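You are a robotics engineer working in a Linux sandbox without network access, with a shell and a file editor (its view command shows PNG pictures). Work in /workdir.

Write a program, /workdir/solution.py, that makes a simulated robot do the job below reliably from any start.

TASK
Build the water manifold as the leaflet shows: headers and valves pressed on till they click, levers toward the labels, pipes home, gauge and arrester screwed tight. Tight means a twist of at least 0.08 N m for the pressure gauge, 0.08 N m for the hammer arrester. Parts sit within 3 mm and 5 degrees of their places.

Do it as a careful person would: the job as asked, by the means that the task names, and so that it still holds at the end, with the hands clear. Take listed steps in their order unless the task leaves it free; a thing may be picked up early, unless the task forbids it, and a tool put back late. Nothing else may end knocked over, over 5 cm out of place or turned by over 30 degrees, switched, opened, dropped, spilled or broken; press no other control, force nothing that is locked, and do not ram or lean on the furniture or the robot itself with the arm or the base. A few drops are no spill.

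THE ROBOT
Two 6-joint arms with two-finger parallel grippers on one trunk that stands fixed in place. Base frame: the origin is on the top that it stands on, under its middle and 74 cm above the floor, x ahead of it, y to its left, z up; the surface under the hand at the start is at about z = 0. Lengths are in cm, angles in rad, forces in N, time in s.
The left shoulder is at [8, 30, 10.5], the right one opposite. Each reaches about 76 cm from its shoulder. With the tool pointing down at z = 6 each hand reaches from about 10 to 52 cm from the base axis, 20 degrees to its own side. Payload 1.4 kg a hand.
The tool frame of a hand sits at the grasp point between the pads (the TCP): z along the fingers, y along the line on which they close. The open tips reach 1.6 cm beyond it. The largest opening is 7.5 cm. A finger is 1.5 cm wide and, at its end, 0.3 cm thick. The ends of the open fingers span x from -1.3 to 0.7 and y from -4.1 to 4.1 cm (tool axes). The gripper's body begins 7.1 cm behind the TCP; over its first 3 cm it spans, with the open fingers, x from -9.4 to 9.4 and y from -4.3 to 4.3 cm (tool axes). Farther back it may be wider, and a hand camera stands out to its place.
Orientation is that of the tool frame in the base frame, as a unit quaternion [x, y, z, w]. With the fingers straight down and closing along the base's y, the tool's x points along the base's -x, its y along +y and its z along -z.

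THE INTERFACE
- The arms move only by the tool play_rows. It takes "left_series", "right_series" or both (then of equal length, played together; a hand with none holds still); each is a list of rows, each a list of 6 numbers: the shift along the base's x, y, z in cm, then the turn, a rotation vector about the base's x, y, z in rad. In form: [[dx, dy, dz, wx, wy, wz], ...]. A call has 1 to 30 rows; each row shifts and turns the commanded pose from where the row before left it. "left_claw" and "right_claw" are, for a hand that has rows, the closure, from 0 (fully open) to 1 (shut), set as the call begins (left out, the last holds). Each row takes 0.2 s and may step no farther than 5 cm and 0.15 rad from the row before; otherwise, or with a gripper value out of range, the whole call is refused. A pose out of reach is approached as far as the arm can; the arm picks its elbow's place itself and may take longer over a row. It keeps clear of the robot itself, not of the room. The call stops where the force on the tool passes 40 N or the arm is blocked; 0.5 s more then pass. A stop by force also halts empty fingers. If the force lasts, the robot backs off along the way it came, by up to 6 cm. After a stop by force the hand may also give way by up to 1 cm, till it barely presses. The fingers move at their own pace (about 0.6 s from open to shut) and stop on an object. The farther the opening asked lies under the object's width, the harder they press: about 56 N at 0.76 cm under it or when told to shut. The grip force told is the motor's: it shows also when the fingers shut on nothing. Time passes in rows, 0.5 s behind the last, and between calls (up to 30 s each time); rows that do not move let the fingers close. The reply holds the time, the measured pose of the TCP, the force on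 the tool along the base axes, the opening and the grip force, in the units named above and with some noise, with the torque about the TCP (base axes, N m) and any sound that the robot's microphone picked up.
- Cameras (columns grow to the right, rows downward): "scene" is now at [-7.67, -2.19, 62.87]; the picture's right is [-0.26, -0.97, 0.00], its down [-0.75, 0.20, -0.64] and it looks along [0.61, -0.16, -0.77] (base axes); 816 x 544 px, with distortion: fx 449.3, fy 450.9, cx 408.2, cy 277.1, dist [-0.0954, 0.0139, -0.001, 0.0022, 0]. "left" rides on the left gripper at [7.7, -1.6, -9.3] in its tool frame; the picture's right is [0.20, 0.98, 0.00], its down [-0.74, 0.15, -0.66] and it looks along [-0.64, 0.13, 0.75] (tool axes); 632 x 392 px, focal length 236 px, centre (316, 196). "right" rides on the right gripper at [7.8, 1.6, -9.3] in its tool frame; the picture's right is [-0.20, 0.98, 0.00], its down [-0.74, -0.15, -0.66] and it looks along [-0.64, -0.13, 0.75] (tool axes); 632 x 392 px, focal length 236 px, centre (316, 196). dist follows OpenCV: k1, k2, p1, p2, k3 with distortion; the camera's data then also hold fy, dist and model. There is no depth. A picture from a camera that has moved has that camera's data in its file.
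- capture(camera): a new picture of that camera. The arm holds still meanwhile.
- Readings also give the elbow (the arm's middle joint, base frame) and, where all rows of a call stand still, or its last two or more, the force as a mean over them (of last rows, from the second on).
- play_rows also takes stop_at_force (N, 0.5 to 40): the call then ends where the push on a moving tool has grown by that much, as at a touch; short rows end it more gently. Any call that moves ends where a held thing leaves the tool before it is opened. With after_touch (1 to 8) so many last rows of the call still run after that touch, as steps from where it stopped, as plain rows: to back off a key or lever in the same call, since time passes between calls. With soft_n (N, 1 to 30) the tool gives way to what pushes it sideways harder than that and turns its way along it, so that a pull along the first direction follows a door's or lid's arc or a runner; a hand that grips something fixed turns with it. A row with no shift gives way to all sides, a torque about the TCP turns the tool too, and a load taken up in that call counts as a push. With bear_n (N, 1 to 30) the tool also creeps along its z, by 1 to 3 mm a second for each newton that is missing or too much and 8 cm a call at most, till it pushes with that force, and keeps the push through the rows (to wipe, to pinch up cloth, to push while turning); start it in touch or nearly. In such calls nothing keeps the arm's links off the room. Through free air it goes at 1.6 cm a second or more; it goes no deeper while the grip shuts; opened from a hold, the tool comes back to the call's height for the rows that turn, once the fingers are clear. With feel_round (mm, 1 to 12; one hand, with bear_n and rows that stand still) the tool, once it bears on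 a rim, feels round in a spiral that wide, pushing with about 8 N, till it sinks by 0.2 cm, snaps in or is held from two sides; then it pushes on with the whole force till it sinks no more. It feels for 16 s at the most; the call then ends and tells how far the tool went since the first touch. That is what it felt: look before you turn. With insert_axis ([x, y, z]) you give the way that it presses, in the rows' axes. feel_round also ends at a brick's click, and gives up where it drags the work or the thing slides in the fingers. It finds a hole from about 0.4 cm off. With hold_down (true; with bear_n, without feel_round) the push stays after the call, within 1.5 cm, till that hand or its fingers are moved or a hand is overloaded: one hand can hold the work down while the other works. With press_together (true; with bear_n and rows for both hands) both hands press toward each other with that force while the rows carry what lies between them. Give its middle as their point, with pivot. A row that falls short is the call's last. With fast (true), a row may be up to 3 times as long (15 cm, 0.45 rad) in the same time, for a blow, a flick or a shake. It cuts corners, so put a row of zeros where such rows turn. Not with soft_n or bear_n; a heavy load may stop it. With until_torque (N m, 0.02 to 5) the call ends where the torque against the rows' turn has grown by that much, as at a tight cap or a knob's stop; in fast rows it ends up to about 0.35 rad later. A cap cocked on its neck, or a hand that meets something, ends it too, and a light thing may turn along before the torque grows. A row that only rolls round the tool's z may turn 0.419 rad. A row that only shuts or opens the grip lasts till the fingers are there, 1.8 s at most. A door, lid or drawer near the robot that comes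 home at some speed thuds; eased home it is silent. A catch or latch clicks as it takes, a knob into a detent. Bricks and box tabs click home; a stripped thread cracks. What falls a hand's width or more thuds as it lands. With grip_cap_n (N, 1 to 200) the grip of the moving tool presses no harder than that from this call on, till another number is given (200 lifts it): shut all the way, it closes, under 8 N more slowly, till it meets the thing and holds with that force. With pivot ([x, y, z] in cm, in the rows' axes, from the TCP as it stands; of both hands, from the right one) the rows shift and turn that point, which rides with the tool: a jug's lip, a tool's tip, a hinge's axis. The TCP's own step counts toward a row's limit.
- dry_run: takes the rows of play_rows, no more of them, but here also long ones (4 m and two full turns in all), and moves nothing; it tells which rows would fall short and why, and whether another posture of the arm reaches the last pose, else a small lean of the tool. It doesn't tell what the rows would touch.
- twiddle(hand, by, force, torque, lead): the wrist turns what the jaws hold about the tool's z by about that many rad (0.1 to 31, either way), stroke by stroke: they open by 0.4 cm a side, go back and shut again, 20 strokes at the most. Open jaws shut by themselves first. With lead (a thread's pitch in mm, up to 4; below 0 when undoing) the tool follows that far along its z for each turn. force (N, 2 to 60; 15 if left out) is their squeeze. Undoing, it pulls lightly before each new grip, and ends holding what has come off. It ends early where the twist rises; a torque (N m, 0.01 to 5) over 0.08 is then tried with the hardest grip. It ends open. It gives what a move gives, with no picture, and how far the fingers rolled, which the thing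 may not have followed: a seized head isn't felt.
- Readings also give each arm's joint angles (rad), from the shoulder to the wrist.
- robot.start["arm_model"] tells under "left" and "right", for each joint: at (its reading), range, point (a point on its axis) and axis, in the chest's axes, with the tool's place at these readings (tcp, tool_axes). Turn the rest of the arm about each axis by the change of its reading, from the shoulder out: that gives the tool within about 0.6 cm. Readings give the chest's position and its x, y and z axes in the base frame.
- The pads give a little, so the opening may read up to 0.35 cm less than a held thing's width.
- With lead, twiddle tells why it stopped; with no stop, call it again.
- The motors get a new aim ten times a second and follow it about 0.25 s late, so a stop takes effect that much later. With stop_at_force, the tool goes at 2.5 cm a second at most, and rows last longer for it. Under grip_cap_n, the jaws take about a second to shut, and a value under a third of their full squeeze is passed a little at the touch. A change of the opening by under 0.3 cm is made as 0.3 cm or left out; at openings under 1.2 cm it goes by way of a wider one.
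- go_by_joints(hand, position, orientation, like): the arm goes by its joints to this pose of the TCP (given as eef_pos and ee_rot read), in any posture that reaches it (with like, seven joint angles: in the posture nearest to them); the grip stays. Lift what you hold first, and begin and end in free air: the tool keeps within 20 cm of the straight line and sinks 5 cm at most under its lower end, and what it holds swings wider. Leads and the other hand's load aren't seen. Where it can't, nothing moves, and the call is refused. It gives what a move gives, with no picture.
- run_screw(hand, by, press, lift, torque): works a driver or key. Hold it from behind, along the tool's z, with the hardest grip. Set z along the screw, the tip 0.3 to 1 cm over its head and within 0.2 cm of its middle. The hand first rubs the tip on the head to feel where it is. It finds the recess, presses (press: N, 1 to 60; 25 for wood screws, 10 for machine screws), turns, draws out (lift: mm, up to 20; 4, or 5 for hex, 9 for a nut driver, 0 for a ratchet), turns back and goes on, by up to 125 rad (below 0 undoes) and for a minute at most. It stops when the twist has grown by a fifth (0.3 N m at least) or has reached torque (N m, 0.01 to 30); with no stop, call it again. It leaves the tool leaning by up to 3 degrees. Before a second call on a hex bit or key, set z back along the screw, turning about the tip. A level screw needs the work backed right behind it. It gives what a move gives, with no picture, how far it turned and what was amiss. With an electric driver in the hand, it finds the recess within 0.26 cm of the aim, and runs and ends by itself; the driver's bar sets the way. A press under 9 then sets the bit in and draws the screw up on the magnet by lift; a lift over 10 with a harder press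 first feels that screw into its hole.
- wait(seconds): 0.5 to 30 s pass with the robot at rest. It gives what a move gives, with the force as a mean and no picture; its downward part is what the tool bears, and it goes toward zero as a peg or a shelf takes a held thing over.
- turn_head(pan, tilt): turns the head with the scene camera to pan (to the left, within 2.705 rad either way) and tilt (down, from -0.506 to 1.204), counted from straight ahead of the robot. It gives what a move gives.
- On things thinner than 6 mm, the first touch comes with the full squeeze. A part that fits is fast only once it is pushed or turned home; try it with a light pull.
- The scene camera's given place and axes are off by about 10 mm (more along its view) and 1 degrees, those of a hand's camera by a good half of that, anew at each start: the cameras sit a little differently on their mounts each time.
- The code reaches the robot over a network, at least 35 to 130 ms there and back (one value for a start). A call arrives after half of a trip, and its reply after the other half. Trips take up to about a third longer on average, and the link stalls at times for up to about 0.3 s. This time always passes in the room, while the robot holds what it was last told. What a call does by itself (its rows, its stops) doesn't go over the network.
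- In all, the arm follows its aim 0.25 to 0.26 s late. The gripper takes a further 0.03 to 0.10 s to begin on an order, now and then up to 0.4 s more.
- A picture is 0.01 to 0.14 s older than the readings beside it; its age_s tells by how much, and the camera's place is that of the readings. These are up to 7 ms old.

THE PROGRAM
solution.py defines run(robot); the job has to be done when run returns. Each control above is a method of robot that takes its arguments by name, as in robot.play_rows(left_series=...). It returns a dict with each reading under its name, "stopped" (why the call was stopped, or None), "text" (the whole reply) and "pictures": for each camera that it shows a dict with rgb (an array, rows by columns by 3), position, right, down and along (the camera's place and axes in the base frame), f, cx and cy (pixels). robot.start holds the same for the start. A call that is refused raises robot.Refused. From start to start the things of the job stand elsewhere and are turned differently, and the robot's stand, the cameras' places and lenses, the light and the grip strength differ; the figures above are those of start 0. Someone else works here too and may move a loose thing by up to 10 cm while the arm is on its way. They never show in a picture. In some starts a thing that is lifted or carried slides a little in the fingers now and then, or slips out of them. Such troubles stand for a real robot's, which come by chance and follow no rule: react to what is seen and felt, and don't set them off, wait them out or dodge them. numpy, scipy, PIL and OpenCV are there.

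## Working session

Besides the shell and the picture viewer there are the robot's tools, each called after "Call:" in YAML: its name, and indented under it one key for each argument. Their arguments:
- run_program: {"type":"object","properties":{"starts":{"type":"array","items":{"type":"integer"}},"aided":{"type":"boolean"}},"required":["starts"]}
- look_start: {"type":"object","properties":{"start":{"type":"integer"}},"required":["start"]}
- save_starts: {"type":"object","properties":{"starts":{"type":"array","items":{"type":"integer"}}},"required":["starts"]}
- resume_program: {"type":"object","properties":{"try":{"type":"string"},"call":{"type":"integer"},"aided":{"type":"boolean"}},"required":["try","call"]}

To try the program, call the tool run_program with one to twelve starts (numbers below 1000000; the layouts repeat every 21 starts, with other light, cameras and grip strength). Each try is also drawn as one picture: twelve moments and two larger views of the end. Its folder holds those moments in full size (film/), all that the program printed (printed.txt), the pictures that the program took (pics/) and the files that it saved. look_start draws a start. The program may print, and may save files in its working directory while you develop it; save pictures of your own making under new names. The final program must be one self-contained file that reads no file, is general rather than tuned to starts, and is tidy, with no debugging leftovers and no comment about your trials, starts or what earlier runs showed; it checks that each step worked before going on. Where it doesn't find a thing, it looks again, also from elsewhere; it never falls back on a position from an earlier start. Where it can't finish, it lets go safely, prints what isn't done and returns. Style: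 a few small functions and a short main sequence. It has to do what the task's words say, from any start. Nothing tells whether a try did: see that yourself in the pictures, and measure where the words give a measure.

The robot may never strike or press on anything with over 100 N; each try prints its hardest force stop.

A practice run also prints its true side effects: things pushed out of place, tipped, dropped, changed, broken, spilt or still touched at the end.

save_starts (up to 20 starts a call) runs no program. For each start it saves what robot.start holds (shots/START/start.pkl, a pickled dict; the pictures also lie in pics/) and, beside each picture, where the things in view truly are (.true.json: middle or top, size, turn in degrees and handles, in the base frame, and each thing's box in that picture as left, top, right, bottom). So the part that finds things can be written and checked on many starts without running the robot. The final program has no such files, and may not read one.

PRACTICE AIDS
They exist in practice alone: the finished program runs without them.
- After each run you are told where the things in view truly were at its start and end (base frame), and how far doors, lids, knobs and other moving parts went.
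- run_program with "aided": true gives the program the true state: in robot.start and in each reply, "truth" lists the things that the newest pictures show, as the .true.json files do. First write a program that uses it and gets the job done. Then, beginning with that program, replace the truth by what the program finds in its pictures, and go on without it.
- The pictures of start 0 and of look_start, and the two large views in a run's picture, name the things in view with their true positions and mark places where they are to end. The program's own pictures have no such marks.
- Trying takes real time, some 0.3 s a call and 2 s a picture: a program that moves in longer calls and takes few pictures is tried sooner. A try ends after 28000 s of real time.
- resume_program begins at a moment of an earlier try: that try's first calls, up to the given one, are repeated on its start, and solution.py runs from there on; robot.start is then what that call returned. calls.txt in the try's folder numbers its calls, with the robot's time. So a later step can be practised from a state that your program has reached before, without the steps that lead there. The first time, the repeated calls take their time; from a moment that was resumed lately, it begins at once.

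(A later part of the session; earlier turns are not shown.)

```bash
cd /workdir; cat /tmp/bash_jobs.1000/5aac18902037/stdout /tmp/bash_jobs.1000/5aac18902037/stderr /tmp/bash_jobs.1000/5aac18902037/rc 2>&1 | cut -c1-260; pgrep -af p3.py | head
```

```text
0 grips 25 cpu 61: 
1 grips 28 cpu 61: 
2 grips 28 cpu 53: 
3 grips 29 cpu 56: 
4 grips 28 cpu 55: red le [ 54. -52.   2.] right steps 3 h[-0.5 -0.1  3. ] w4.0/5.4 tilt 19->18 to [21.  7.  2.] up0 cost 5.1
5 grips 29 cpu 69: ASIDE blue leve [ 31. -34.   4.] right steps 1 h[0.  0.  5.4] w4.3/4.3 tilt 0->0 to [23. -5.  1.] up1 cost 0.3
6 grips 31 cpu 61: ASIDE white pla [ 48. -35.   5.] right steps 1 h[0.  0.  5.6] w3.6/3.6 tilt 9->9 to [ 23. -10.   1.] up1 cost 0.4
7 grips 31 cpu 70: ASIDE blue plas [ 41. -47.   5.] right steps 1 h[0.  0.  5.6] w3.6/3.6 tilt 0->0 to [ 23. -10.   1.] up1 cost 0.4; red le [ 51. -56.   1.] right steps 3 h[0.  0.  0.7] w3.4/4.3 tilt 27->27 to [24. 13.  2.] up0 cost 4.0
8 grips 27 cpu 59: blue l [ 22. -46.   2.] right steps 2 h[-0.5 -0.1  3.9] w5.1/4.4 tilt 36->54 to [ 23. -25.   1.] up1 cost 3.6
9 grips 31 cpu 73: ASIDE red plast [ 48. -41.   5.] right steps 1 h[0.  0.  5.6] w3.6/3.6 tilt 9->9 to [23. -5.  1.] up1 cost 0.4
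10 grips 26 cpu 59: 
11 grips 28 cpu 57: red le [ 54. -44.   2.] right steps 3 h[0.  0.  3.4] w7.4/7.5 tilt 12->14 to [21.  7.  2.] up0 cost 6.4
12 grips 27 cpu 59: 
13 grips 27 cpu 58: blue l [ 14. -33.   1.] right steps 3 h[-0.5 -0.2  3.9] w5.4/5.4 tilt 29->29 to [ 22. -12.   2.] up0 cost 3.9
14 grips 27 cpu 60: 
15 grips 30 cpu 59: 
16 grips 27 cpu 60: blue l [ 16. -30.   2.] right steps 2 h[-0.5 -0.2  4.9] w4.0/5.4 tilt 29->54 to [ 23. -15.   1.] up1 cost 4.2
17 grips 27 cpu 59: 
18 grips 28 cpu 56: 
19 grips 29 cpu 58: 
20 grips 26 cpu 56: 

real	10m47.915s
user	20m42.165s
sys	0m18.163s
0
```

```bash
cd /workdir; ls; ls src dev runs | head -120; wc -l src/*; cat dev/build.sh; cat /tmp/bash_jobs.1000/5aac18902037/stdout | tail -30
```

```text
__pycache__
dev
pics
runs
shots
solution.py
src
src_bak1
start0
v
dev:
build.sh
c1.py
c2.py
c3.py
cam.py
crop.py
d1.py
d2.py
d3.py
d4.py
dn.py
dryS.pkl
dv.py
dv2.py
e1.py
e2.py
ed.py
ev.py
ev2.py
ev3.py
ev4.py
ex1.py
ex2.py
ex3.py
ex4.py
ex5.py
ex6.py
ex7.py
ex8.py
exbase.py
f1.py
f2.py
f3.py
f4.py
fake.py
fr1.py
fr2.py
fr3.py
fr4.py
g1.py
g2.py
g3.py
g4.py
geo.py
h4.pkl
hooks.py
k1.py
k2.py
k3.py
k4.py
k5.py
k6.py
k7.py
k8.py
kin.py
kin0.py
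l1.py
lg.sh
mont.py
old70.py
p1.py
p2.py
p3.py
p4.py
p5.py
p6.py
p7.py
parts0.py
r1.py
resume.txt
s1.py
s2.py
s3.py
s4.py
s5.py
s6.py
sb.sh
t1.py
t2.py
t3.py
t4.py
t5.py
t6.py
t7.py
t8.py
t9.py
tm.py
tracks.pkl
tracks2.pkl
trk0.py
trk1.py
txt.py
views6.pkl
whoami.py

runs:
002_start1
004_start0
005_start11
005_start3
006_start11
006_start13
006_start20
006_start3
006_start7
006_start9
007_start3
008_start0
008_start1
008_start3
008_start4
009_start0
009_start13
009_start2
009_start20
009_start6
010_start0
010_start1
011_start0
   76 src/10_math.py
   52 src/15_kin.py
  106 src/20_body.py
  119 src/30_kit.py
  156 src/40_view.py
  170 src/45_find.py
  191 src/50_arm.py
   21 src/55_seats.py
  239 src/60_bench.py
  220 src/70_plan.py
  341 src/80_steps.py
  124 src/90_main.py
 1815 total
#!/bin/bash
# usage: build.sh [extra dev files...]; with no arguments builds the clean solution
cd /workdir; cat src/*.py "$@" > solution.py; python3 -m py_compile solution.py && wc -l solution.py
0 grips 25 cpu 61: 
1 grips 28 cpu 61: 
2 grips 28 cpu 53: 
3 grips 29 cpu 56: 
4 grips 28 cpu 55: red le [ 54. -52.   2.] right steps 3 h[-0.5 -0.1  3. ] w4.0/5.4 tilt 19->18 to [21.  7.  2.] up0 cost 5.1
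5 grips 29 cpu 69: ASIDE blue leve [ 31. -34.   4.] right steps 1 h[0.  0.  5.4] w4.3/4.3 tilt 0->0 to [23. -5.  1.] up1 cost 0.3
6 grips 31 cpu 61: ASIDE white pla [ 48. -35.   5.] right steps 1 h[0.  0.  5.6] w3.6/3.6 tilt 9->9 to [ 23. -10.   1.] up1 cost 0.4
7 grips 31 cpu 70: ASIDE blue plas [ 41. -47.   5.] right steps 1 h[0.  0.  5.6] w3.6/3.6 tilt 0->0 to [ 23. -10.   1.] up1 cost 0.4; red le [ 51. -56.   1.] right steps 3 h[0.  0.  0.7] w3.4/4.3 tilt 27->27 to [24. 13.  2.] up0 cost 4.0
8 grips 27 cpu 59: blue l [ 22. -46.   2.] right steps 2 h[-0.5 -0.1  3.9] w5.1/4.4 tilt 36->54 to [ 23. -25.   1.] up1 cost 3.6
9 grips 31 cpu 73: ASIDE red plast [ 48. -41.   5.] right steps 1 h[0.  0.  5.6] w3.6/3.6 tilt 9->9 to [23. -5.  1.] up1 cost 0.4
10 grips 26 cpu 59: 
11 grips 28 cpu 57: red le [ 54. -44.   2.] right steps 3 h[0.  0.  3.4] w7.4/7.5 tilt 12->14 to [21.  7.  2.] up0 cost 6.4
12 grips 27 cpu 59: 
13 grips 27 cpu 58: blue l [ 14. -33.   1.] right steps 3 h[-0.5 -0.2  3.9] w5.4/5.4 tilt 29->29 to [ 22. -12.   2.] up0 cost 3.9
14 grips 27 cpu 60: 
15 grips 30 cpu 59: 
16 grips 27 cpu 60: blue l [ 16. -30.   2.] right steps 2 h[-0.5 -0.2  4.9] w4.0/5.4 tilt 29->54 to [ 23. -15.   1.] up1 cost 4.2
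17 grips 27 cpu 59: 
18 grips 28 cpu 56: 
19 grips 29 cpu 58: 
20 grips 26 cpu 56: 
```

```bash
cd /workdir; cat src/10_math.py src/15_kin.py src/20_body.py src/30_kit.py
```

```text
"""Builds the kitchen water manifold. Lengths are in cm and angles in rad; poses are 4 x 4 matrices."""
from copy import copy
from dataclasses import dataclass, replace
from functools import cached_property, lru_cache
from itertools import product
from types import SimpleNamespace

import cv2
import numpy as np
from scipy.linalg import hadamard
from scipy.optimize import least_squares
from scipy.spatial import ConvexHull
from scipy.spatial.transform import Rotation

# ---------------------------------------------------------------- poses

EX, EY, EZ = np.eye(3)
HERE = np.eye(4)
DEG = np.pi / 180
norm = np.linalg.norm


def unit(v):
    v = np.asarray(v, float)
    return v / (norm(v) + 1e-12)


def rot(v):
    a = norm(v) + 1e-12
    x, y, z = np.asarray(v) / a
    K = np.array([[0, -z, y], [z, 0, -x], [-y, x, 0]])
    return np.eye(3) + np.sin(a) * K + (1 - np.cos(a)) * K @ K


def rotvec(R):
    return Rotation.from_matrix(R).as_rotvec()


def pose(R, p=(0, 0, 0)):
    T = np.zeros((*R.shape[:-2], 4, 4))
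    T[..., :3, :3], T[..., :3, 3], T[..., 3, 3] = R, p, 1
    return T


def shift(p):
    return pose(np.eye(3), p)


def turn(v, about=(0, 0, 0)):
    R = rot(v)
    return pose(R, about - R @ about)


def inv(T):
    return pose(T[:3, :3].T, -T[:3, :3].T @ T[:3, 3])


def apply(T, pts):
    return np.asarray(pts, float) @ T[:3, :3].T + T[:3, 3]


def frame(p, z, x):
    """The pose at p with this z axis, and its x axis as near to x as can be."""
    z = unit(z)
    x = unit(x - z * np.dot(x, z))
    return pose(np.column_stack([x, np.cross(z, x), z]), p)


def step_between(A, B):
    return np.r_[B[:3, 3] - A[:3, 3], rotvec(B[:3, :3] @ A[:3, :3].T)]


def angle(a, b):
    return np.arccos(np.clip(np.dot(unit(a), unit(b)), -1, 1))


# ---------------------------------------------------------------- kinematics

SIDE = {"left": -1.0, "right": 1.0}
Q_LOW = np.array([-2.583, -1.536, 0.035, -1.536, 0.035, -2.059])
Q_HIGH = np.array([3.019, 2.059, 3.054, 1.536, 3.107, 2.059])
UPPER, FORE, FORE_BEND = 26.4, np.hypot(24.5, 6.0), np.arctan2(6.0, 24.5)
WRIST, DOWN = np.array([-4.4, 0, -16.63]), np.diag([-1.0, 1.0, -1.0])


def hinge(axis, a):
    K, a = np.cross(np.eye(3), axis), np.asarray(a)[..., None, None]
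    return np.eye(3) + np.sin(a) * K + (1 - np.cos(a)) * (K @ K)


def links(hand, q):
    """The tool's pose, and the places of shoulder, elbow, fourth joint and wrist; q may be an array of postures."""
    s, (q1, q2, q3, q4, q5, q6) = SIDE[hand], np.moveaxis(q, -1, 0)
    R1 = hinge(EZ, s * q1)
    shoulder = (6.0, -30 * s, 10.5) + 2 * R1[..., 0]
    elbow = shoulder + UPPER * (R1 @ hinge(EY, q2))[..., 2]
    fourth = elbow + FORE * (R1 @ hinge(EY, q2 + q3 - FORE_BEND))[..., 2]
    R4 = R1 @ hinge(EY, q2 + q3 + q4 - np.pi)
    wrist = fourth - 7.4 * R4[..., 2]
    R = R4 @ hinge(EX, s * (np.pi / 2 - q5)) @ hinge(EZ, -s * q6) @ DOWN
    return pose(R, wrist - R @ WRIST), (shoulder, elbow, fourth, wrist)


def forward(hand, q):
    return links(hand, q)[0]


def inverse(hand, T):
    """The joint angles for a tool pose, or for an array of them; a stretched arm where it is out of reach."""
    s, R = SIDE[hand], T[..., :3, :3] @ DOWN
    x, y, z = np.moveaxis(T[..., :3, :3] @ WRIST + T[..., :3, 3] - (6.0, -30 * s, 10.5), -1, 0)
    yaw = np.arctan2(y, x)
    cos, sin = np.cos(yaw)[..., None], np.sin(yaw)[..., None]
    ahead, aside = cos * R[..., 0, :] + sin * R[..., 1, :], cos * R[..., 1, :] - sin * R[..., 0, :]
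    pitch, lean = np.arctan2(ahead[..., 2], R[..., 2, 2]), np.arcsin(np.clip(aside[..., 2], -1, 1))
    u, v = np.hypot(x, y) - 2 + 7.4 * np.sin(pitch), z + 7.4 * np.cos(pitch)
    c = np.clip((u * u + v * v - UPPER ** 2 - FORE ** 2) / (2 * UPPER * FORE), -1, 1)
    bend = np.arccos(c)
    q2, q3 = np.arctan2(u, v) - np.arctan2(FORE * np.sin(bend), UPPER + FORE * c), bend + FORE_BEND
    roll = np.arctan2(aside[..., 0], aside[..., 1])
    return np.stack([s * yaw, q2, q3, pitch + np.pi - q2 - q3, np.pi / 2 + s * lean, -s * roll], -1)


def leeway(q):
    """How far postures are from the joints' limits and from a stretched elbow."""
    return np.minimum(np.minimum(q - Q_LOW, Q_HIGH - q).min(-1), q[..., 2] - FORE_BEND - 0.25)


# ---------------------------------------------------------------- shapes

# Each colour as (lightness, warmth, greenness); the last one stands for any background.
COLOURS = {"brass": (0, 1, 0.55), "copper": (0, 1, -0.48), "red": (0, 1, -1.4), "blue": (0, -0.5, -0.15),
           "wood": (0, 0.55, 0), "grey": (0, 0, 0), "white": (0.35, 0.15, 0), "dark": (-0.35, 0.1, 0),
           "cream": (0.3, 0.28, 0.14), "any": (0, 0.4, 0)}
BRASS, COPPER, RED, BLUE, WOOD, GREY, WHITE, DARK, CREAM, ANY = range(len(COLOURS))
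SHADES = np.array(list(COLOURS.values()), np.float32)
ALONG_X, ALONG_Y = turn(90 * DEG * EY), turn(-90 * DEG * EX)


def lathe(outline, T=HERE, sides=24):
    """Corners of a round solid with this (radius, height) outline."""
    a = (np.arange(sides) + 0.5) * 2 * np.pi / sides
    k = 2 / (1 + np.cos(np.pi / sides))
    return apply(T, np.vstack([np.c_[k * r * np.cos(a), k * r * np.sin(a), 0 * a + z] for r, z in outline]))


def rod(r, z0, z1, T=HERE, sides=24):
    return lathe([(r, z0), (r, z1)], T, sides)


def box(x, y, z, bevel=0.0):
    lo, hi = np.array([x, y, z], float).T
    signs = np.array(list(product((-1, 1), repeat=3)))
    cuts = bevel * (1 - np.eye(3)) if bevel else [0.0]
    return np.vstack([(lo + hi) / 2 + signs * ((hi - lo) / 2 - cut) for cut in cuts])


class Body:
    """A rigid thing made of convex solids, each given as (colour, corners)."""

    def __init__(self, solids):
        self.solids = solids
        self.colour = np.array([c for c, _ in solids])
        self.verts = np.vstack([p for _, p in solids])
        planes, edges, first, v0, f0 = [], [], [], 0, 0
        for k, (_, pts) in enumerate(solids):
            hull = ConvexHull(pts)
            eq, face = np.unique(hull.equations.round(5), axis=0, return_inverse=True)
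            face = face.ravel()
            i, j = np.nonzero(face[:, None] < face[hull.neighbors])
            edges.append(np.c_[hull.simplices[i, (j + 1) % 3] + v0, hull.simplices[i, (j + 2) % 3] + v0,
                               face[i] + f0, face[hull.neighbors[i, j]] + f0, 0 * i + k])
            planes.append(eq)
            first.append(f0)
            v0, f0 = v0 + len(pts), f0 + len(eq)
        self.planes, self.edges = np.vstack(planes).astype(np.float32), np.vstack(edges)
        self.first = np.array(first)
        self.lo, self.hi = self.verts.min(0), self.verts.max(0)
        self.mid = (self.lo + self.hi) / 2

    def cast(self, eye, rays):
        """For each ray, how far along it the body begins (inf if it misses) and with which solid."""
        far, solid = np.full(len(rays), np.inf), np.zeros(len(rays), int)
        a, b = (self.lo - eye) / (rays + 1e-12), (self.hi - eye) / (rays + 1e-12)
        near = np.maximum(np.minimum(a, b).max(1), 0) <= np.maximum(a, b).min(1)
        if near.any():
            slope = np.float32(rays[near]) @ self.planes[:, :3].T + np.float32(1e-12)
            t = -np.float32(self.planes[:, :3] @ eye + self.planes[:, 3]) / slope
            enter = np.maximum.reduceat(np.where(slope < 0, t, 0), self.first, axis=1)
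            leave = np.minimum.reduceat(np.where(slope > 0, t, np.inf), self.first, axis=1)
            enter[enter >= leave] = np.inf
            far[near], solid[near] = enter.min(1), enter.argmin(1)
        return far, solid

    def gap(self, pts, within=3.0):
        """About how far points lie outside the body; beyond 'within', its bounding box stands for it."""
        gap = norm(np.maximum(np.maximum(self.lo - pts, pts - self.hi), 0), axis=1)
        near = gap < within
        if near.any():
            d = np.float32(pts[near]) @ self.planes[:, :3].T + self.planes[:, 3]
            gap[near] = np.maximum.reduceat(d, self.first, axis=1).min(1)
        return gap

    @cached_property
    def wire(self):
        """Points along the edges, about half a centimetre apart."""
        a, b = self.verts[self.edges[:, 0]], self.verts[self.edges[:, 1]]
        pts = np.vstack([self.verts] + [np.linspace(p, q, int(norm(q - p) / 0.6) + 2) for p, q in zip(a, b)])
        return pts[np.unique((pts / 0.4).round(), axis=0, return_index=True)[1]]

    def rim(self, eye, spacing):
        """Points on the solids' outlines as seen from eye, with their edges."""
        facing = self.planes[:, :3] @ eye + self.planes[:, 3] > 0
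        edges = self.edges[facing[self.edges[:, 2]] != facing[self.edges[:, 3]]]
        a, b = self.verts[edges[:, 0]], self.verts[edges[:, 1]]
        span = norm(np.cross(a - eye, b - eye), axis=1) / norm(a - eye, axis=1) / norm(b - eye, axis=1) + 1e-9
        ends = np.cumsum(span)
        at = np.arange(spacing / 2, span.sum() - 1e-6, spacing)
        k = np.searchsorted(ends, at)
        return b[k] + (a - b)[k] * ((ends[k] - at) / span[k])[:, None], edges[k]


def clearance(things, scene, enough=3.0):
    """About the smallest gap between two scenes, each a list of (body, pose); 'enough' if it is wider."""
    least = enough
    for (a, A), (b, B) in product(things, scene):
        for p, q, T in ((a, b, inv(B) @ A), (b, a, inv(A) @ B)):
            pts = apply(T, p.verts)
            if max((pts.min(0) - q.hi).max(), (q.lo - pts.max(0)).max()) > least:
                break
            least = min(least, q.gap(apply(T, p.wire), max(least, 0.01)).min())
    return least


# ---------------------------------------------------------------- the kit
# A part's frame has its origin under the part and is turned as the part sits on the plate: x away from the
# labels, y toward the inlets. The plate's frame has its origin in the middle of its top.

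PITCH = 5.5
BOARD_TOP, PLATE_TOP = 0.9, 1.8
COLD_ROW, HOT_ROW, FIRST_OUTLET = -3.5, 6.5, 8.8
RACK_HOLES = [(x, y, BOARD_TOP - PLATE_TOP) for x in (4.5, 11.5) for y in (-25, -31, -37)]


def stud_at(outlets):
    return -PITCH * (outlets - 1) - 6.3


def header_body(band, outlets):
    axis, stud = shift(1.6 * EZ) @ ALONG_Y, stud_at(outlets)
    solids = [(COPPER, rod(1.4, stud + 4.6, 2.8, axis)), (band, rod(1.4, stud + 3.0, stud + 4.6, axis)),
              (COPPER, rod(1.4, stud + 1.4, stud + 3.0, axis)), (COPPER, rod(1.1, 5.6, 7.6, axis)),
              (BRASS, box((-1.6, 1.6), (2.8, 5.6), (0, 3.2), 0.2)),
              (BRASS, box((-1.6, 1.6), (stud - 1.4, stud + 1.4), (0, 3.2), 0.2)),
              (BRASS, rod(0.47, 3.2, 4.35, shift(stud * EY), 16))]
    for k in range(outlets):
        at = shift(-PITCH * k * EY)
        solids += [(COPPER, lathe([(0.78, 3.35), (0.78, 5.5), (0.68, 5.6)], at, 16)), (COPPER, rod(1, 2, 3.35, at, 16))]
    return Body(solids)


def valve_body(lever):
    return Body([(WHITE, rod(1.15, 0, 0.3)), (WHITE, rod(1.15, 6.5, 6.8)),
                 (BRASS, rod(1.16, 0.3, 2.4)), (BRASS, rod(1.16, 4.4, 6.5)),
                 (BRASS, lathe([(1.0, 2.4), (1.1, 3.4), (1.0, 4.4)], sides=16)),
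                 (BRASS, rod(0.5, -1.8, -0.9, shift(3.4 * EZ) @ ALONG_X, 12)),
                 (lever, box((-2.22, -1.8), (-0.7, 0.7), (2.7, 6.4), 0.12))])


def plate_body():
    def label(colour, x, y, height, width):
        return colour, box((x - height / 2, x + height / 2), (y - width / 2, y + width / 2), (-0.01, 0.005))

    solids = [(GREY, box((-10, 10), (-18, 18), (-0.4, 0)))]
    for row, outlets, colour in ((COLD_ROW, 4, BLUE), (HOT_ROW, 2, RED)):
        stud = FIRST_OUTLET + stud_at(outlets)
        solids += [label(CREAM, row - 3.8, FIRST_OUTLET - PITCH * k, 1.85, 4.65) for k in range(outlets)]
        solids += [label(colour, row - 3.8, stud, 2.0, 5.0)]
        prong = [(1.45, 0), (1.95, 0), (1.45, 2.13), (1.7, 2.72), (1.95, 2.72)]
        for y, side in product((FIRST_OUTLET + 2.2, stud + 2.0), (-1, 1)):
            solids.append((WHITE, np.array([(row + side * x, y + b, z) for x, z in prong for b in (-0.58, 0.58)])))
    return Body(solids)


def fixture_bodies():
    """What comes with the plate, in its frame: table, board, pipe rack, pegs and leaflet."""
    top = BOARD_TOP - PLATE_TOP
    pegs = [(x, y) for x in (-12.5, -5) for y in (-24, -31, -38)] + [(-6, 38), (6, 38)]
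    leaflet = [(x, y, z) for x, z in ((17.6, -PLATE_TOP), (30, 26), (42, -PLATE_TOP)) for y in (-21, 21)]
    return [Body([solid]) for solid in (
        (WOOD, box((-46, 38), (-58, 58), (-6, -PLATE_TOP))), (WOOD, box((-17.5, 17.5), (-44, 44), (-PLATE_TOP, top))),
        (WOOD, box((2.5, 13.5), (-39.5, -22.5), (top, top + 1.8))), (WHITE, np.array(leaflet)),
        *((WOOD, rod(0.65, top, top + 1.0, shift((x, y, 0)), 8)) for x, y in pegs))]


@lru_cache(None)
def finger_body(width):
    """The fingers and the palm, in the tool's frame."""
    levels = ((1.6, 0, 0.3, -0.43), (-0.74, 0.03, 0.66, -2.37), (-5.2, 0.42, 2.45, -6.7), (-6.1, 0.45, 2.45, -7.7))
    solids = []
    for side in (-1, 1):
        rings = [[(x, side * (width / 2 + y), z) for x in (0.7, back) for y in ys] for z, *ys, back in levels]
        solids += [(DARK, np.array(a + b)) for a, b in zip(rings, rings[1:])]
    return Body(solids + [(ANY, box((-9.4, 0.75), (-width / 2 - 2.5, -width / 2 + 2.5), (-7.4, -6.2))),
                          (ANY, box((-9.4, -4), (width / 2 - 2.5, width / 2 + 2.5), (-7.4, -6.2))),
                          (ANY, box((-7.5, -1.2), (-4.9, 4.9), (-10.1, -7)))])


@lru_cache(None)
def hand_body(width):
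    """All of the hand, with its camera and wrist."""
    return Body(finger_body(width).solids + [(ANY, box((6, 9.4), (-3.2, 3.2), (-13, -7.1))),
                                             (ANY, box((-8.5, 9.4), (-3.2, 3.2), (-15, -11))),
                                             (ANY, rod(4, -20.5, -15, shift(WRIST[0] * EX), 8))])


@dataclass(eq=False)
class Kind:
    """A sort of part: its shape, the colour to look for, and the ways in which it may rest."""
    name: str
    family: str
    body: Body
    key: int
    rests: tuple
    weight: float
    round: bool = False


FIXTURES = fixture_bodies()
LINKS = [Body([(DARK, rod(4.2, -3.5, length + 3.5, sides=8))]) for length in (7, UPPER, FORE, 7.4)]
TRUNK = [(Body([(DARK, solid)]), HERE) for solid in (
    rod(3, 0, 60, shift((-3, 0, 0)), 8), box((-6, 6), (-25, 25), (0, 3)), box((2.4, 9.6), (-40, 40), (0, 1)),
    *(rod(4, 0, 8, shift((6, y, 0)), 12) for y in (-30, 30)))]
UPRIGHT, ON_END = HERE, turn(np.pi * EX)
HEADER_RESTS = (UPRIGHT, ALONG_X, inv(ALONG_X))
SHAKY = (ON_END, *(turn(roll * DEG * EY) @ ALONG_Y for roll in (-90, 90)))  # found so at times, but never put down so
VALVE_RESTS = (*(turn(roll * DEG * EY) @ ALONG_Y for roll in (-13, -167)), UPRIGHT, *SHAKY)
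NUT = (BRASS, rod(1.03, 0, 1.3))
PLATE = Kind("mounting plate", "plate", plate_body(), BLUE, (UPRIGHT,), 0)
COLD = Kind("cold water header", "header", header_body(BLUE, 4), BLUE, HEADER_RESTS, 6.3)
HOT = Kind("hot water header", "header", header_body(RED, 2), RED, HEADER_RESTS, 5.2)
GAUGE = Kind("pressure gauge", "gauge", Body([
    (WHITE, rod(2.29, 4.5, 4.6, sides=36)), (DARK, rod(2.5, 2.4, 4.55, sides=36)), NUT,
    (BRASS, rod(0.52, 1.3, 2.4, sides=12))]), GREY, (UPRIGHT, ON_END, ALONG_X), 1.4, True)
ARRESTER = Kind("hammer arrester", "arrester", Body([
    (COPPER, lathe([(0.8, 1.3), (1.24, 2.0), (1.24, 8.45), (0.37, 9.4)])), NUT]), COPPER, (ALONG_X, UPRIGHT), 1.6, True)
BLUE_VALVE, RED_VALVE = (Kind(name + " lever valve", "valve", valve_body(colour), BRASS, VALVE_RESTS, 1.3)
                         for name, colour in (("blue", BLUE), ("red", RED)))
BLUE_PIPE, RED_PIPE, WHITE_PIPE = (
    Kind(name + " plastic pipe", "pipe", Body([(colour, rod(0.787, 0, 9))]), min(colour, GREY), (UPRIGHT, ALONG_X), 0.1, True)
    for name, colour in (("blue", BLUE), ("red", RED), ("white", WHITE)))
```

```bash
cd /workdir; cat src/40_view.py src/45_find.py
```

```text
# ---------------------------------------------------------------- pictures
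# A scene is a list of (body, pose).

class View:
    """An undistorted picture; T is the pose of its camera."""

    def __init__(self, pic):
        self.focal = np.array([pic["f"], pic.get("fy", pic["f"])])
        self.centre = np.array([pic["cx"] - 0.5, pic["cy"] - 0.5])
        rgb = np.ascontiguousarray(pic["rgb"])
        if "dist" in pic:
            K = np.vstack([np.c_[np.diag(self.focal), self.centre], EZ])
            rgb = cv2.undistort(rgb, K, np.asarray(pic["dist"], float))
        self.rgb, self.size = np.float32(rgb), np.array(rgb.shape[1::-1])
        axes = np.column_stack([pic["right"], pic["down"], pic["along"]])
        self.T = pose(Rotation.from_matrix(axes).as_matrix(), pic["position"])

    def project(self, pts, T=HERE):
        c = apply(inv(self.T) @ T, pts)
        return c[..., :2] / np.maximum(c[..., 2:], 0.5) * self.focal + self.centre

    def rays(self, uv):
        return np.c_[(uv - self.centre) / self.focal, np.ones(len(uv))] @ self.T[:3, :3].T

    def on_level(self, uv, z):
        d = self.rays(uv)
        return self.T[:3, 3] + d * ((z - self.T[2, 3]) / np.minimum(d[:, 2], -1e-3))[:, None]

    def grid(self, step):
        return np.mgrid[step // 2:self.size[0]:step, step // 2:self.size[1]:step].reshape(2, -1).T

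    def inside(self, uv, border=4):
        return ((uv > border) & (uv < self.size - 1 - border)).all(-1)

    def sample(self, image, uv):
        uv = np.clip(uv + 0.5, 0, self.size - 1).astype(int)
        return image[uv[..., 1], uv[..., 0]]

    def cast(self, scene, uv):
        """What these pixels should show: depth, number of the solid (0 on: of the first body) and colour."""
        rays, count = self.rays(uv), 0
        far, solid, colour = np.full(len(uv), np.inf), np.full(len(uv), -1), np.full(len(uv), ANY)
        for body, T in scene:
            d, k = body.cast(apply(inv(T), self.T[:3, 3]), rays @ T[:3, :3])
            hit = d < far
            far[hit], solid[hit], colour[hit] = d[hit], count + k[hit], body.colour[k[hit]]
            count += len(body.solids)
        return far, solid, colour

    def balance(self, scene):
        """Works out shades that don't depend on the light, taking the wood and the plate as the standard."""
        mix = np.float32([[1 / 6] * 3, [1, 0, -1], [-2.34, 4, -1.66]])
        shade = cv2.transform(np.log(cv2.GaussianBlur(self.rgb, (0, 0), 0.6) + 10), mix)
        uv = self.grid(20)
        colour = self.cast(scene, uv)[2]
        known = (colour == WOOD) | (colour == GREY)
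        shade -= np.median((self.sample(shade, uv) - SHADES[colour])[known if known.sum() > 20 else ...], 0)
        self.shade = np.clip(shade, np.float32([-9, -0.5, -1.4]), np.float32([9, 1, 0.56]))
        self.glint = np.clip((self.rgb.min(2) - 170) / 50, 0, 1)
        hues = np.vstack([SHADES[:GREY, 1:], [(0.15, 0)]]).astype(np.float32)
        self.hue = np.argmin([(self.shade[..., 1] - a) ** 2 + (self.shade[..., 2] - b) ** 2 for a, b in hues], 0)
        return self

    def outline(self, body, T, others, spacing=3.0):
        """The visible points of a body's outline, with their normals and the colours on either side."""
        pts, edges = body.rim(apply(inv(T), self.T[:3, 3]), spacing / self.focal[0])
        uv, depth = self.project(pts, T), apply(inv(self.T) @ T, pts)[:, 2]
        ok = self.inside(uv) & (depth > 2)
        pts, edges, uv, depth = pts[ok], edges[ok], uv[ok], depth[ok]
        along = self.project(pts + 0.01 * (body.verts[edges[:, 1]] - body.verts[edges[:, 0]]), T) - uv
        out = self.project(pts + 0.01 * (body.planes[edges[:, 2], :3] + body.planes[edges[:, 3], :3]), T) - uv
        n = along[:, ::-1] * (1, -1)
        n *= (np.sign((n * out).sum(1)) / (norm(n, axis=1) + 1e-12))[:, None]
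        far, solid, colour = (a.reshape(2, -1) for a in self.cast([(body, T), *others], np.r_[uv - 1.2 * n, uv + 1.2 * n]))
        ok = (solid[0] == edges[:, 4]) & (far[1] > depth - 0.3) & (colour[0] != colour[1])
        return SimpleNamespace(pts=pts[ok], uv=uv[ok], n=n[ok], inner=colour[0][ok], outer=colour[1][ok])

    def edges_near(self, line, reach):
        """How far along its normal the real edge lies from each outline point, and how clear it is."""
        s, rows = np.arange(-reach - 3, reach + 3.01, 0.5), np.arange(len(line.uv))
        xy = np.float32(line.uv[:, None] + s[:, None] * line.n[:, None])
        aside = np.float32(line.n[:, None, ::-1] * (1, -1))

        def profile(image):
            return sum(cv2.remap(image, xy + k * aside, None, cv2.INTER_LINEAR, borderMode=cv2.BORDER_REPLICATE)
                       for k in (-1, 0, 1)) / 3

        def fall(f, w):
            c, n = np.cumsum(f, 1) - f / 2, f.shape[1]
            return (2 * c[:, 6:n - 6] - c[:, 6 - w:n - 6 - w] - c[:, 6 + w:n - 6 + w]) / w

        shade, shiny = profile(self.shade), (line.inner <= COPPER) & ~np.isin(line.outer, (WHITE, CREAM))
        shade += (SHADES[line.inner][:, None] - shade) * (profile(self.glint) * shiny[:, None])[..., None]
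        contrast = SHADES[line.inner] - SHADES[line.outer]
        clear = (fall(shade, 5) * (contrast / norm(contrast, axis=1)[:, None])[:, None]).sum(2)
        s = s[6:-6]
        k = np.argmax(clear * np.exp(-0.5 * (s / reach) ** 2), 1)
        rgb = profile(self.rgb)
        sharp = (fall(rgb, 3) * fall(rgb, 6)[rows, k][:, None]).sum(2)
        j = np.clip(np.argmax(np.where(abs(np.arange(len(s)) - k[:, None]) <= 2, sharp, -1e9), 1), 1, len(s) - 2)
        a, b, c = sharp[rows, j - 1], sharp[rows, j], sharp[rows, j + 1]
        return s[j] + 0.5 * np.clip(0.5 * (a - c) / np.minimum(a - 2 * b + c, -1e-6), -1, 1), clear[rows, k]


def fit(view, body, T, others, spread, reaches=(7, 4, 3, 2, 2), pivot=None, start=None):
    """Moves a body from T until its outline lies on the picture's edges. spread tells how far it may be from
    T (shifts and turns about pivot, in the view's frame). Returns the pose, the share of the outline that
    matches, and the number of outline points."""
    pivot = apply(T, body.mid) if pivot is None else pivot
    guess, T = T, T if start is None else start
    for reach in reaches:
        line = view.outline(body, T, others)
        if len(line.uv) < 8:
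            return SimpleNamespace(T=T, match=0.0, count=0, info=np.zeros((6, 6)))
        offset, clear = view.edges_near(line, reach)
        pts = apply(T, line.pts)
        c = apply(inv(view.T), pts)
        slope = np.c_[line.n, -(line.n * c[:, :2]).sum(1) / c[:, 2]] * view.focal[0] / c[:, 2:] @ view.T[:3, :3].T
        moved = T @ inv(guess)
        J = np.c_[slope, np.cross(pts - apply(moved, pivot), slope)]
        gone = np.r_[apply(moved, pivot) - pivot, rotvec(moved[:3, :3])]
        prior, x = np.diag((reach / np.asarray(spread)) ** 2), np.zeros(6)
        for width in (0.8, 0.6, 0.4, 0.3, 0.3):
            w = (clear > 0.1) / (1 + ((offset - J @ x) / (reach * width)) ** 2)
            info = J.T @ (w[:, None] * J)
            x = np.linalg.solve(info + prior, J.T @ (w * offset) - prior @ gone)
        T = shift(x[:3]) @ turn(x[3:], apply(moved, pivot)) @ T
    match = np.mean((abs(offset - J @ x) < 1.0) & (clear > 0.1))
    return SimpleNamespace(T=T, match=match, count=len(pts), info=info / reach ** 2)


def likeliest(view, body, T, others, moves, count=3):
    """The few of these moves of a body that bring its outline onto the picture's edges best."""
    line = view.outline(body, T, others, 5.0)
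    if len(line.uv) < 8:
        return []
    uv = view.project(apply(T, line.pts) @ moves[:, :3, :3].transpose(0, 2, 1) + moves[:, None, :3, 3])
    shade, contrast = cv2.GaussianBlur(view.shade, (0, 0), 1.3), SHADES[line.inner] - SHADES[line.outer]
    inner, outer = (view.sample(shade, uv + side * line.n) for side in (-2.5, 2.5))
    score = np.clip(((inner - outer) * contrast / norm(contrast, axis=1)[:, None]).sum(2), -0.2, 0.4).mean(1)
    found = []
    for _ in range(count):
        found.append(score.argmax())
        score[norm(uv - uv[found[-1]], axis=2).mean(1) < 7] = -9
    return [moves[k] @ T for k in found]


def track(view, body, T, others, spread, reach=20):
    """Like fit, for a body that may be as many as reach pixels from where it is expected in the picture."""
    eye, ray = view.T[:3, 3], unit(apply(T, body.mid) - view.T[:3, 3])
    steps = np.arange(-reach, reach + 1, 2) / view.focal[0]
    swings = np.array([turn(frame(eye, ray, view.T[:3, 0])[:3, :2] @ v, eye) for v in product(steps, steps)])
    fits = [fit(view, body, T, others, spread, start=start) for start in [T] + likeliest(view, body, T, others, swings)]
    return max(fits, key=lambda f: f.match * min(f.count, 40))


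# ---------------------------------------------------------------- finding parts

@dataclass(eq=False)
class Part:
    kind: Kind
    T: np.ndarray
    match: float = 1.0
    sure: bool = False  # seen clearly and from close by

    @property
    def place(self):
        return apply(self.T, self.kind.body.mid)


@lru_cache(None)
def core_points(kind):
    """Points along the middle of each solid, with their hues."""
    pts, hues = [], []
    for colour, corners in kind.body.solids:
        lo, hi = corners.min(0), corners.max(0)
        half = np.maximum((hi - lo) / 2 - max(0.5, (hi - lo).min() / 2), 0)
        axes = [np.linspace(-h, h, 1 + min(int(1.5 * h), 4)) if h > 0.7 else [0] for h in half]
        pts += [(lo + hi) / 2 + p for p in product(*axes)]
        hues += [min(colour, GREY)] * (len(pts) - len(hues))
    return np.array(pts), np.array(hues)


@lru_cache(None)
def stencil(kind, rest):
    """For a way of resting: the pose about an anchor of the key colour, the anchor's height, and marks
    (point, hue, weight) that tell where a hue should show and, by weights below zero, where it shouldn't."""
    pts, hues = core_points(kind)
    T = shift(-apply(kind.rests[rest], pts[hues == kind.key].mean(0))) @ kind.rests[rest]
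    verts = apply(T, kind.body.verts)
    weights = 1 / np.sqrt(np.bincount(hues)[hues])
    a = np.arange(0, 2 * np.pi, np.pi / 6)
    ways = np.c_[np.cos(a), np.sin(a), 0 * a]
    level = verts[np.argmax(verts @ ways.T, 0)] * (1, 1, 0) + 0.9 * ways
    main = np.bincount(hues).argmax()
    marks = np.r_[apply(T, pts), level], np.r_[hues, [main] * 12], np.r_[weights / weights.sum(), [-0.06] * 12]
    return T, -verts[:, 2].min(), marks


def guesses(view, kind, seeds, ground, count):
    """Rough poses of a kind whose marks agree with the picture, anchored at the seed pixels; the best first."""
    maps = np.stack([cv2.GaussianBlur(np.float32(view.hue == hue), (0, 0), 1.2) for hue in range(GREY + 1)], -1)
    found = []
    for rest, R in enumerate(kind.rests):
        T, height, (marks, hues, weights) = stencil(kind, rest)
        spots = view.on_level(seeds, BOARD_TOP + height)
        spots = view.on_level(seeds, ground(spots) + height)
        spots = spots[np.unique((spots / 0.5).round(), axis=0, return_index=True)[1]]
        steps = 1 if kind.round and abs(R[2, 2]) > 0.9 else max(24, int(3 * norm(kind.body.hi - kind.body.lo)))
        turns = [turn(EZ * 2 * np.pi * k / steps) for k in range(steps)]
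        score = np.zeros((steps, len(spots)))
        for k, Z in enumerate(turns):
            uv = np.clip(view.project(spots[:, None] + apply(Z, marks)) + 0.5, 0, view.size - 1).astype(int)
            score[k] = maps[uv[..., 1], uv[..., 0], hues] @ weights
        for _ in range(count if len(spots) else 0):
            k, i = np.unravel_index(score.argmax(), score.shape)
            if score[k, i] < 0.25:
                break
            found.append((score[k, i], shift(spots[i]) @ turns[k] @ T))
            alike = abs((np.arange(steps) - k + steps // 2) % steps - steps // 2) <= steps // 6
            score[np.ix_(alike, norm(spots - spots[i], axis=1) < 2.2)] = 0
    return found


def colour_match(view, part, others):
    """The pixels within a part's outline; how well their hues agree with it, all colours counting alike; and how
    many more of them agree with it than with what lies behind."""
    uv = view.project(part.kind.body.verts, part.T)
    lo, hi = np.maximum(uv.min(0), 0), np.minimum(uv.max(0), view.size - 1)
    step = max(1.0, np.sqrt(np.prod(np.maximum(hi - lo, 0)) / 2500))
    uv = np.mgrid[lo[0]:hi[0]:step, lo[1]:hi[1]:step].reshape(2, -1).T
    far, _, colour = view.cast([(part.kind.body, part.T)], uv)
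    uv, far, colour = (a[np.isfinite(far)] for a in (uv, far, colour))
    behind, _, backdrop = view.cast(others, uv)
    uv, colour, backdrop = (a[far < behind + 0.3] for a in (uv, colour, np.where(backdrop == ANY, WOOD, backdrop)))
    if len(uv) < 10:
        return SimpleNamespace(uv=uv, agreement=0.0, unseen=True, gain=0.0)
    hue, want = view.sample(view.hue, uv), np.minimum(colour, GREY)
    lit = np.clip(view.sample(view.shade, uv)[:, 0] / (SHADES[colour, 0] * 0.5 + 1e-6), 0, 1)
    right = np.select([hue == want, (want <= COPPER) & (view.sample(view.glint, uv) > 0.5),
                       (want + hue == COPPER + RED) & (hue * want > 0), (want == GREY) & (hue == WOOD)],
                      [np.where(colour >= WHITE, lit, 1), 1, 0.6, 0.4])
    weights = 1 / np.sqrt(np.bincount(colour)[colour])
    unseen = any(np.sum((want == mark) & (hue == mark)) < 4 for mark in (RED, BLUE) if mark in part.kind.body.colour)
    return SimpleNamespace(uv=uv, agreement=right @ weights / weights.sum() * (0.8 if unseen else 1), unseen=unseen,
                           gain=(right - (hue == np.minimum(backdrop, GREY))).sum() * step ** 2)


def overlap(a, b):
    """Whether two parts would take up the same room."""
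    return any((p.kind.body.gap(apply(inv(p.T) @ q.T, core_points(q.kind)[0]), 1.0) < 0.05).any()
               for p, q in ((a, b), (b, a)))


def alike(a, b):
    corners = box(*np.c_[a.kind.body.lo, a.kind.body.hi]) * (EZ if a.kind.round else 1)
    return a.kind is b.kind and norm(apply(a.T, corners) - apply(b.T, corners), axis=1).max() < 1.0


def suspects(view, kinds, others, ground, region, count=8):
    """Rough guesses at parts of these kinds within region (a test for points), the likeliest first."""
    uv, rough = view.grid(2), []
    uv = uv[region(view.on_level(uv, 3.0))]
    for key in sorted({kind.key for kind in kinds}):
        seeds = uv[view.sample(cv2.erode(np.uint8(view.hue == key), np.ones((2, 2))), uv) > 0]
        seeds = seeds[np.unique((view.on_level(seeds, 3.0) / 0.4).round(), axis=0, return_index=True)[1]]
        seeds = seeds[np.isin(view.cast(others, seeds)[2], (WOOD, ANY) + (GREY,) * (key != GREY))]
        rough += [Part(kind, T, score) for kind in kinds if kind.key == key and len(seeds)
                  for score, T in guesses(view, kind, seeds, ground, count)]
    return sorted(rough, key=lambda part: -part.match)


def lookalikes(part):
    """What a part is easily taken for: itself rolled over, a valve end for end or of the other colour."""
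    if part.kind.family == "header":
        poses = [part.T @ turn(k * 90 * DEG * EY, 1.6 * EZ) for k in (1, 2, 3)]
        return [Part(part.kind, T) for T in poses if T[2, 2] > -0.5]
    if part.kind.family == "valve":
        flipped = part.T @ turn(np.pi * EX, part.kind.body.mid)
        return [Part(kind, T) for kind in (BLUE_VALVE, RED_VALVE) for T in (part.T, flipped)] + [
            Part(part.kind, part.T @ turn(roll * DEG * EZ)) for roll in (-40, 40)]
    return []


def weigh(view, rough, others, known=()):
    """Fits guessed parts to a picture's edges, and weighs the evidence for each."""
    found = list(known)
    for guess in rough:
        body, scale = guess.kind.body, view.focal[0] / norm(guess.place - view.T[:3, 3])
        size = norm(body.hi - body.lo)
        near = [(other, T) for other, T in others if hides(view, other, T, guess.place, size / 2 + 2)]
        if any(alike(guess, f.part) for f in found) or colour_match(view, guess, near).agreement < 0.3:
            continue
        reaches = [r for r in (18, 11) if r < scale * size / 15] + [7, 4, 3, 2, 2]
        seen = fit(view, body, guess.T, near, (1.5, 1.5, 0.4, 1.5 / size, 1.5 / size, 0.4), reaches)
        if seen.count > max(10, 0.4 * len(view.outline(body, seen.T, []).uv)):
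            colours = colour_match(view, Part(guess.kind, seen.T), near)
            match = seen.match * colours.agreement
            part = Part(guess.kind, seen.T, match, match > 0.45 and scale > 8 and not colours.unseen)
            found.append(SimpleNamespace(part=part, uv=colours.uv, evidence=colours.gain * np.sqrt(match) * (1 + 0.05 * guess.sure)))
    return found


def winners(view, found):
    """Of parts that would explain the same pixels or take the same room, the one with the most evidence."""
    kept = []
    for f in sorted(found, key=lambda f: -f.evidence):
        taken = np.isfinite(view.cast([(p.kind.body, p.T) for p in kept], f.uv)[0])
        if f.part.match > 0.3 and taken.mean() < 0.4 and not any(overlap(f.part, other) for other in kept):
            kept.append(f.part)
    return kept


def recognise(view, rough, others):
    """Which of these guessed parts, or of their lookalikes, a picture shows."""
    found = weigh(view, rough, others)
    return winners(view, weigh(view, [p for part in winners(view, found) for p in lookalikes(part)], others, found))


def hides(view, body, T, point, radius):
    """Whether a body may show in a picture within radius of a point."""
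    eye, middle = view.T[:3, 3], apply(T, body.mid)
    spans = [np.arcsin(min(1.0, r / norm(p - eye))) for p, r in ((point, radius), (middle, norm(body.hi - body.mid)))]
    return max(spans) > 1.5 or angle(point - eye, middle - eye) < sum(spans)
```

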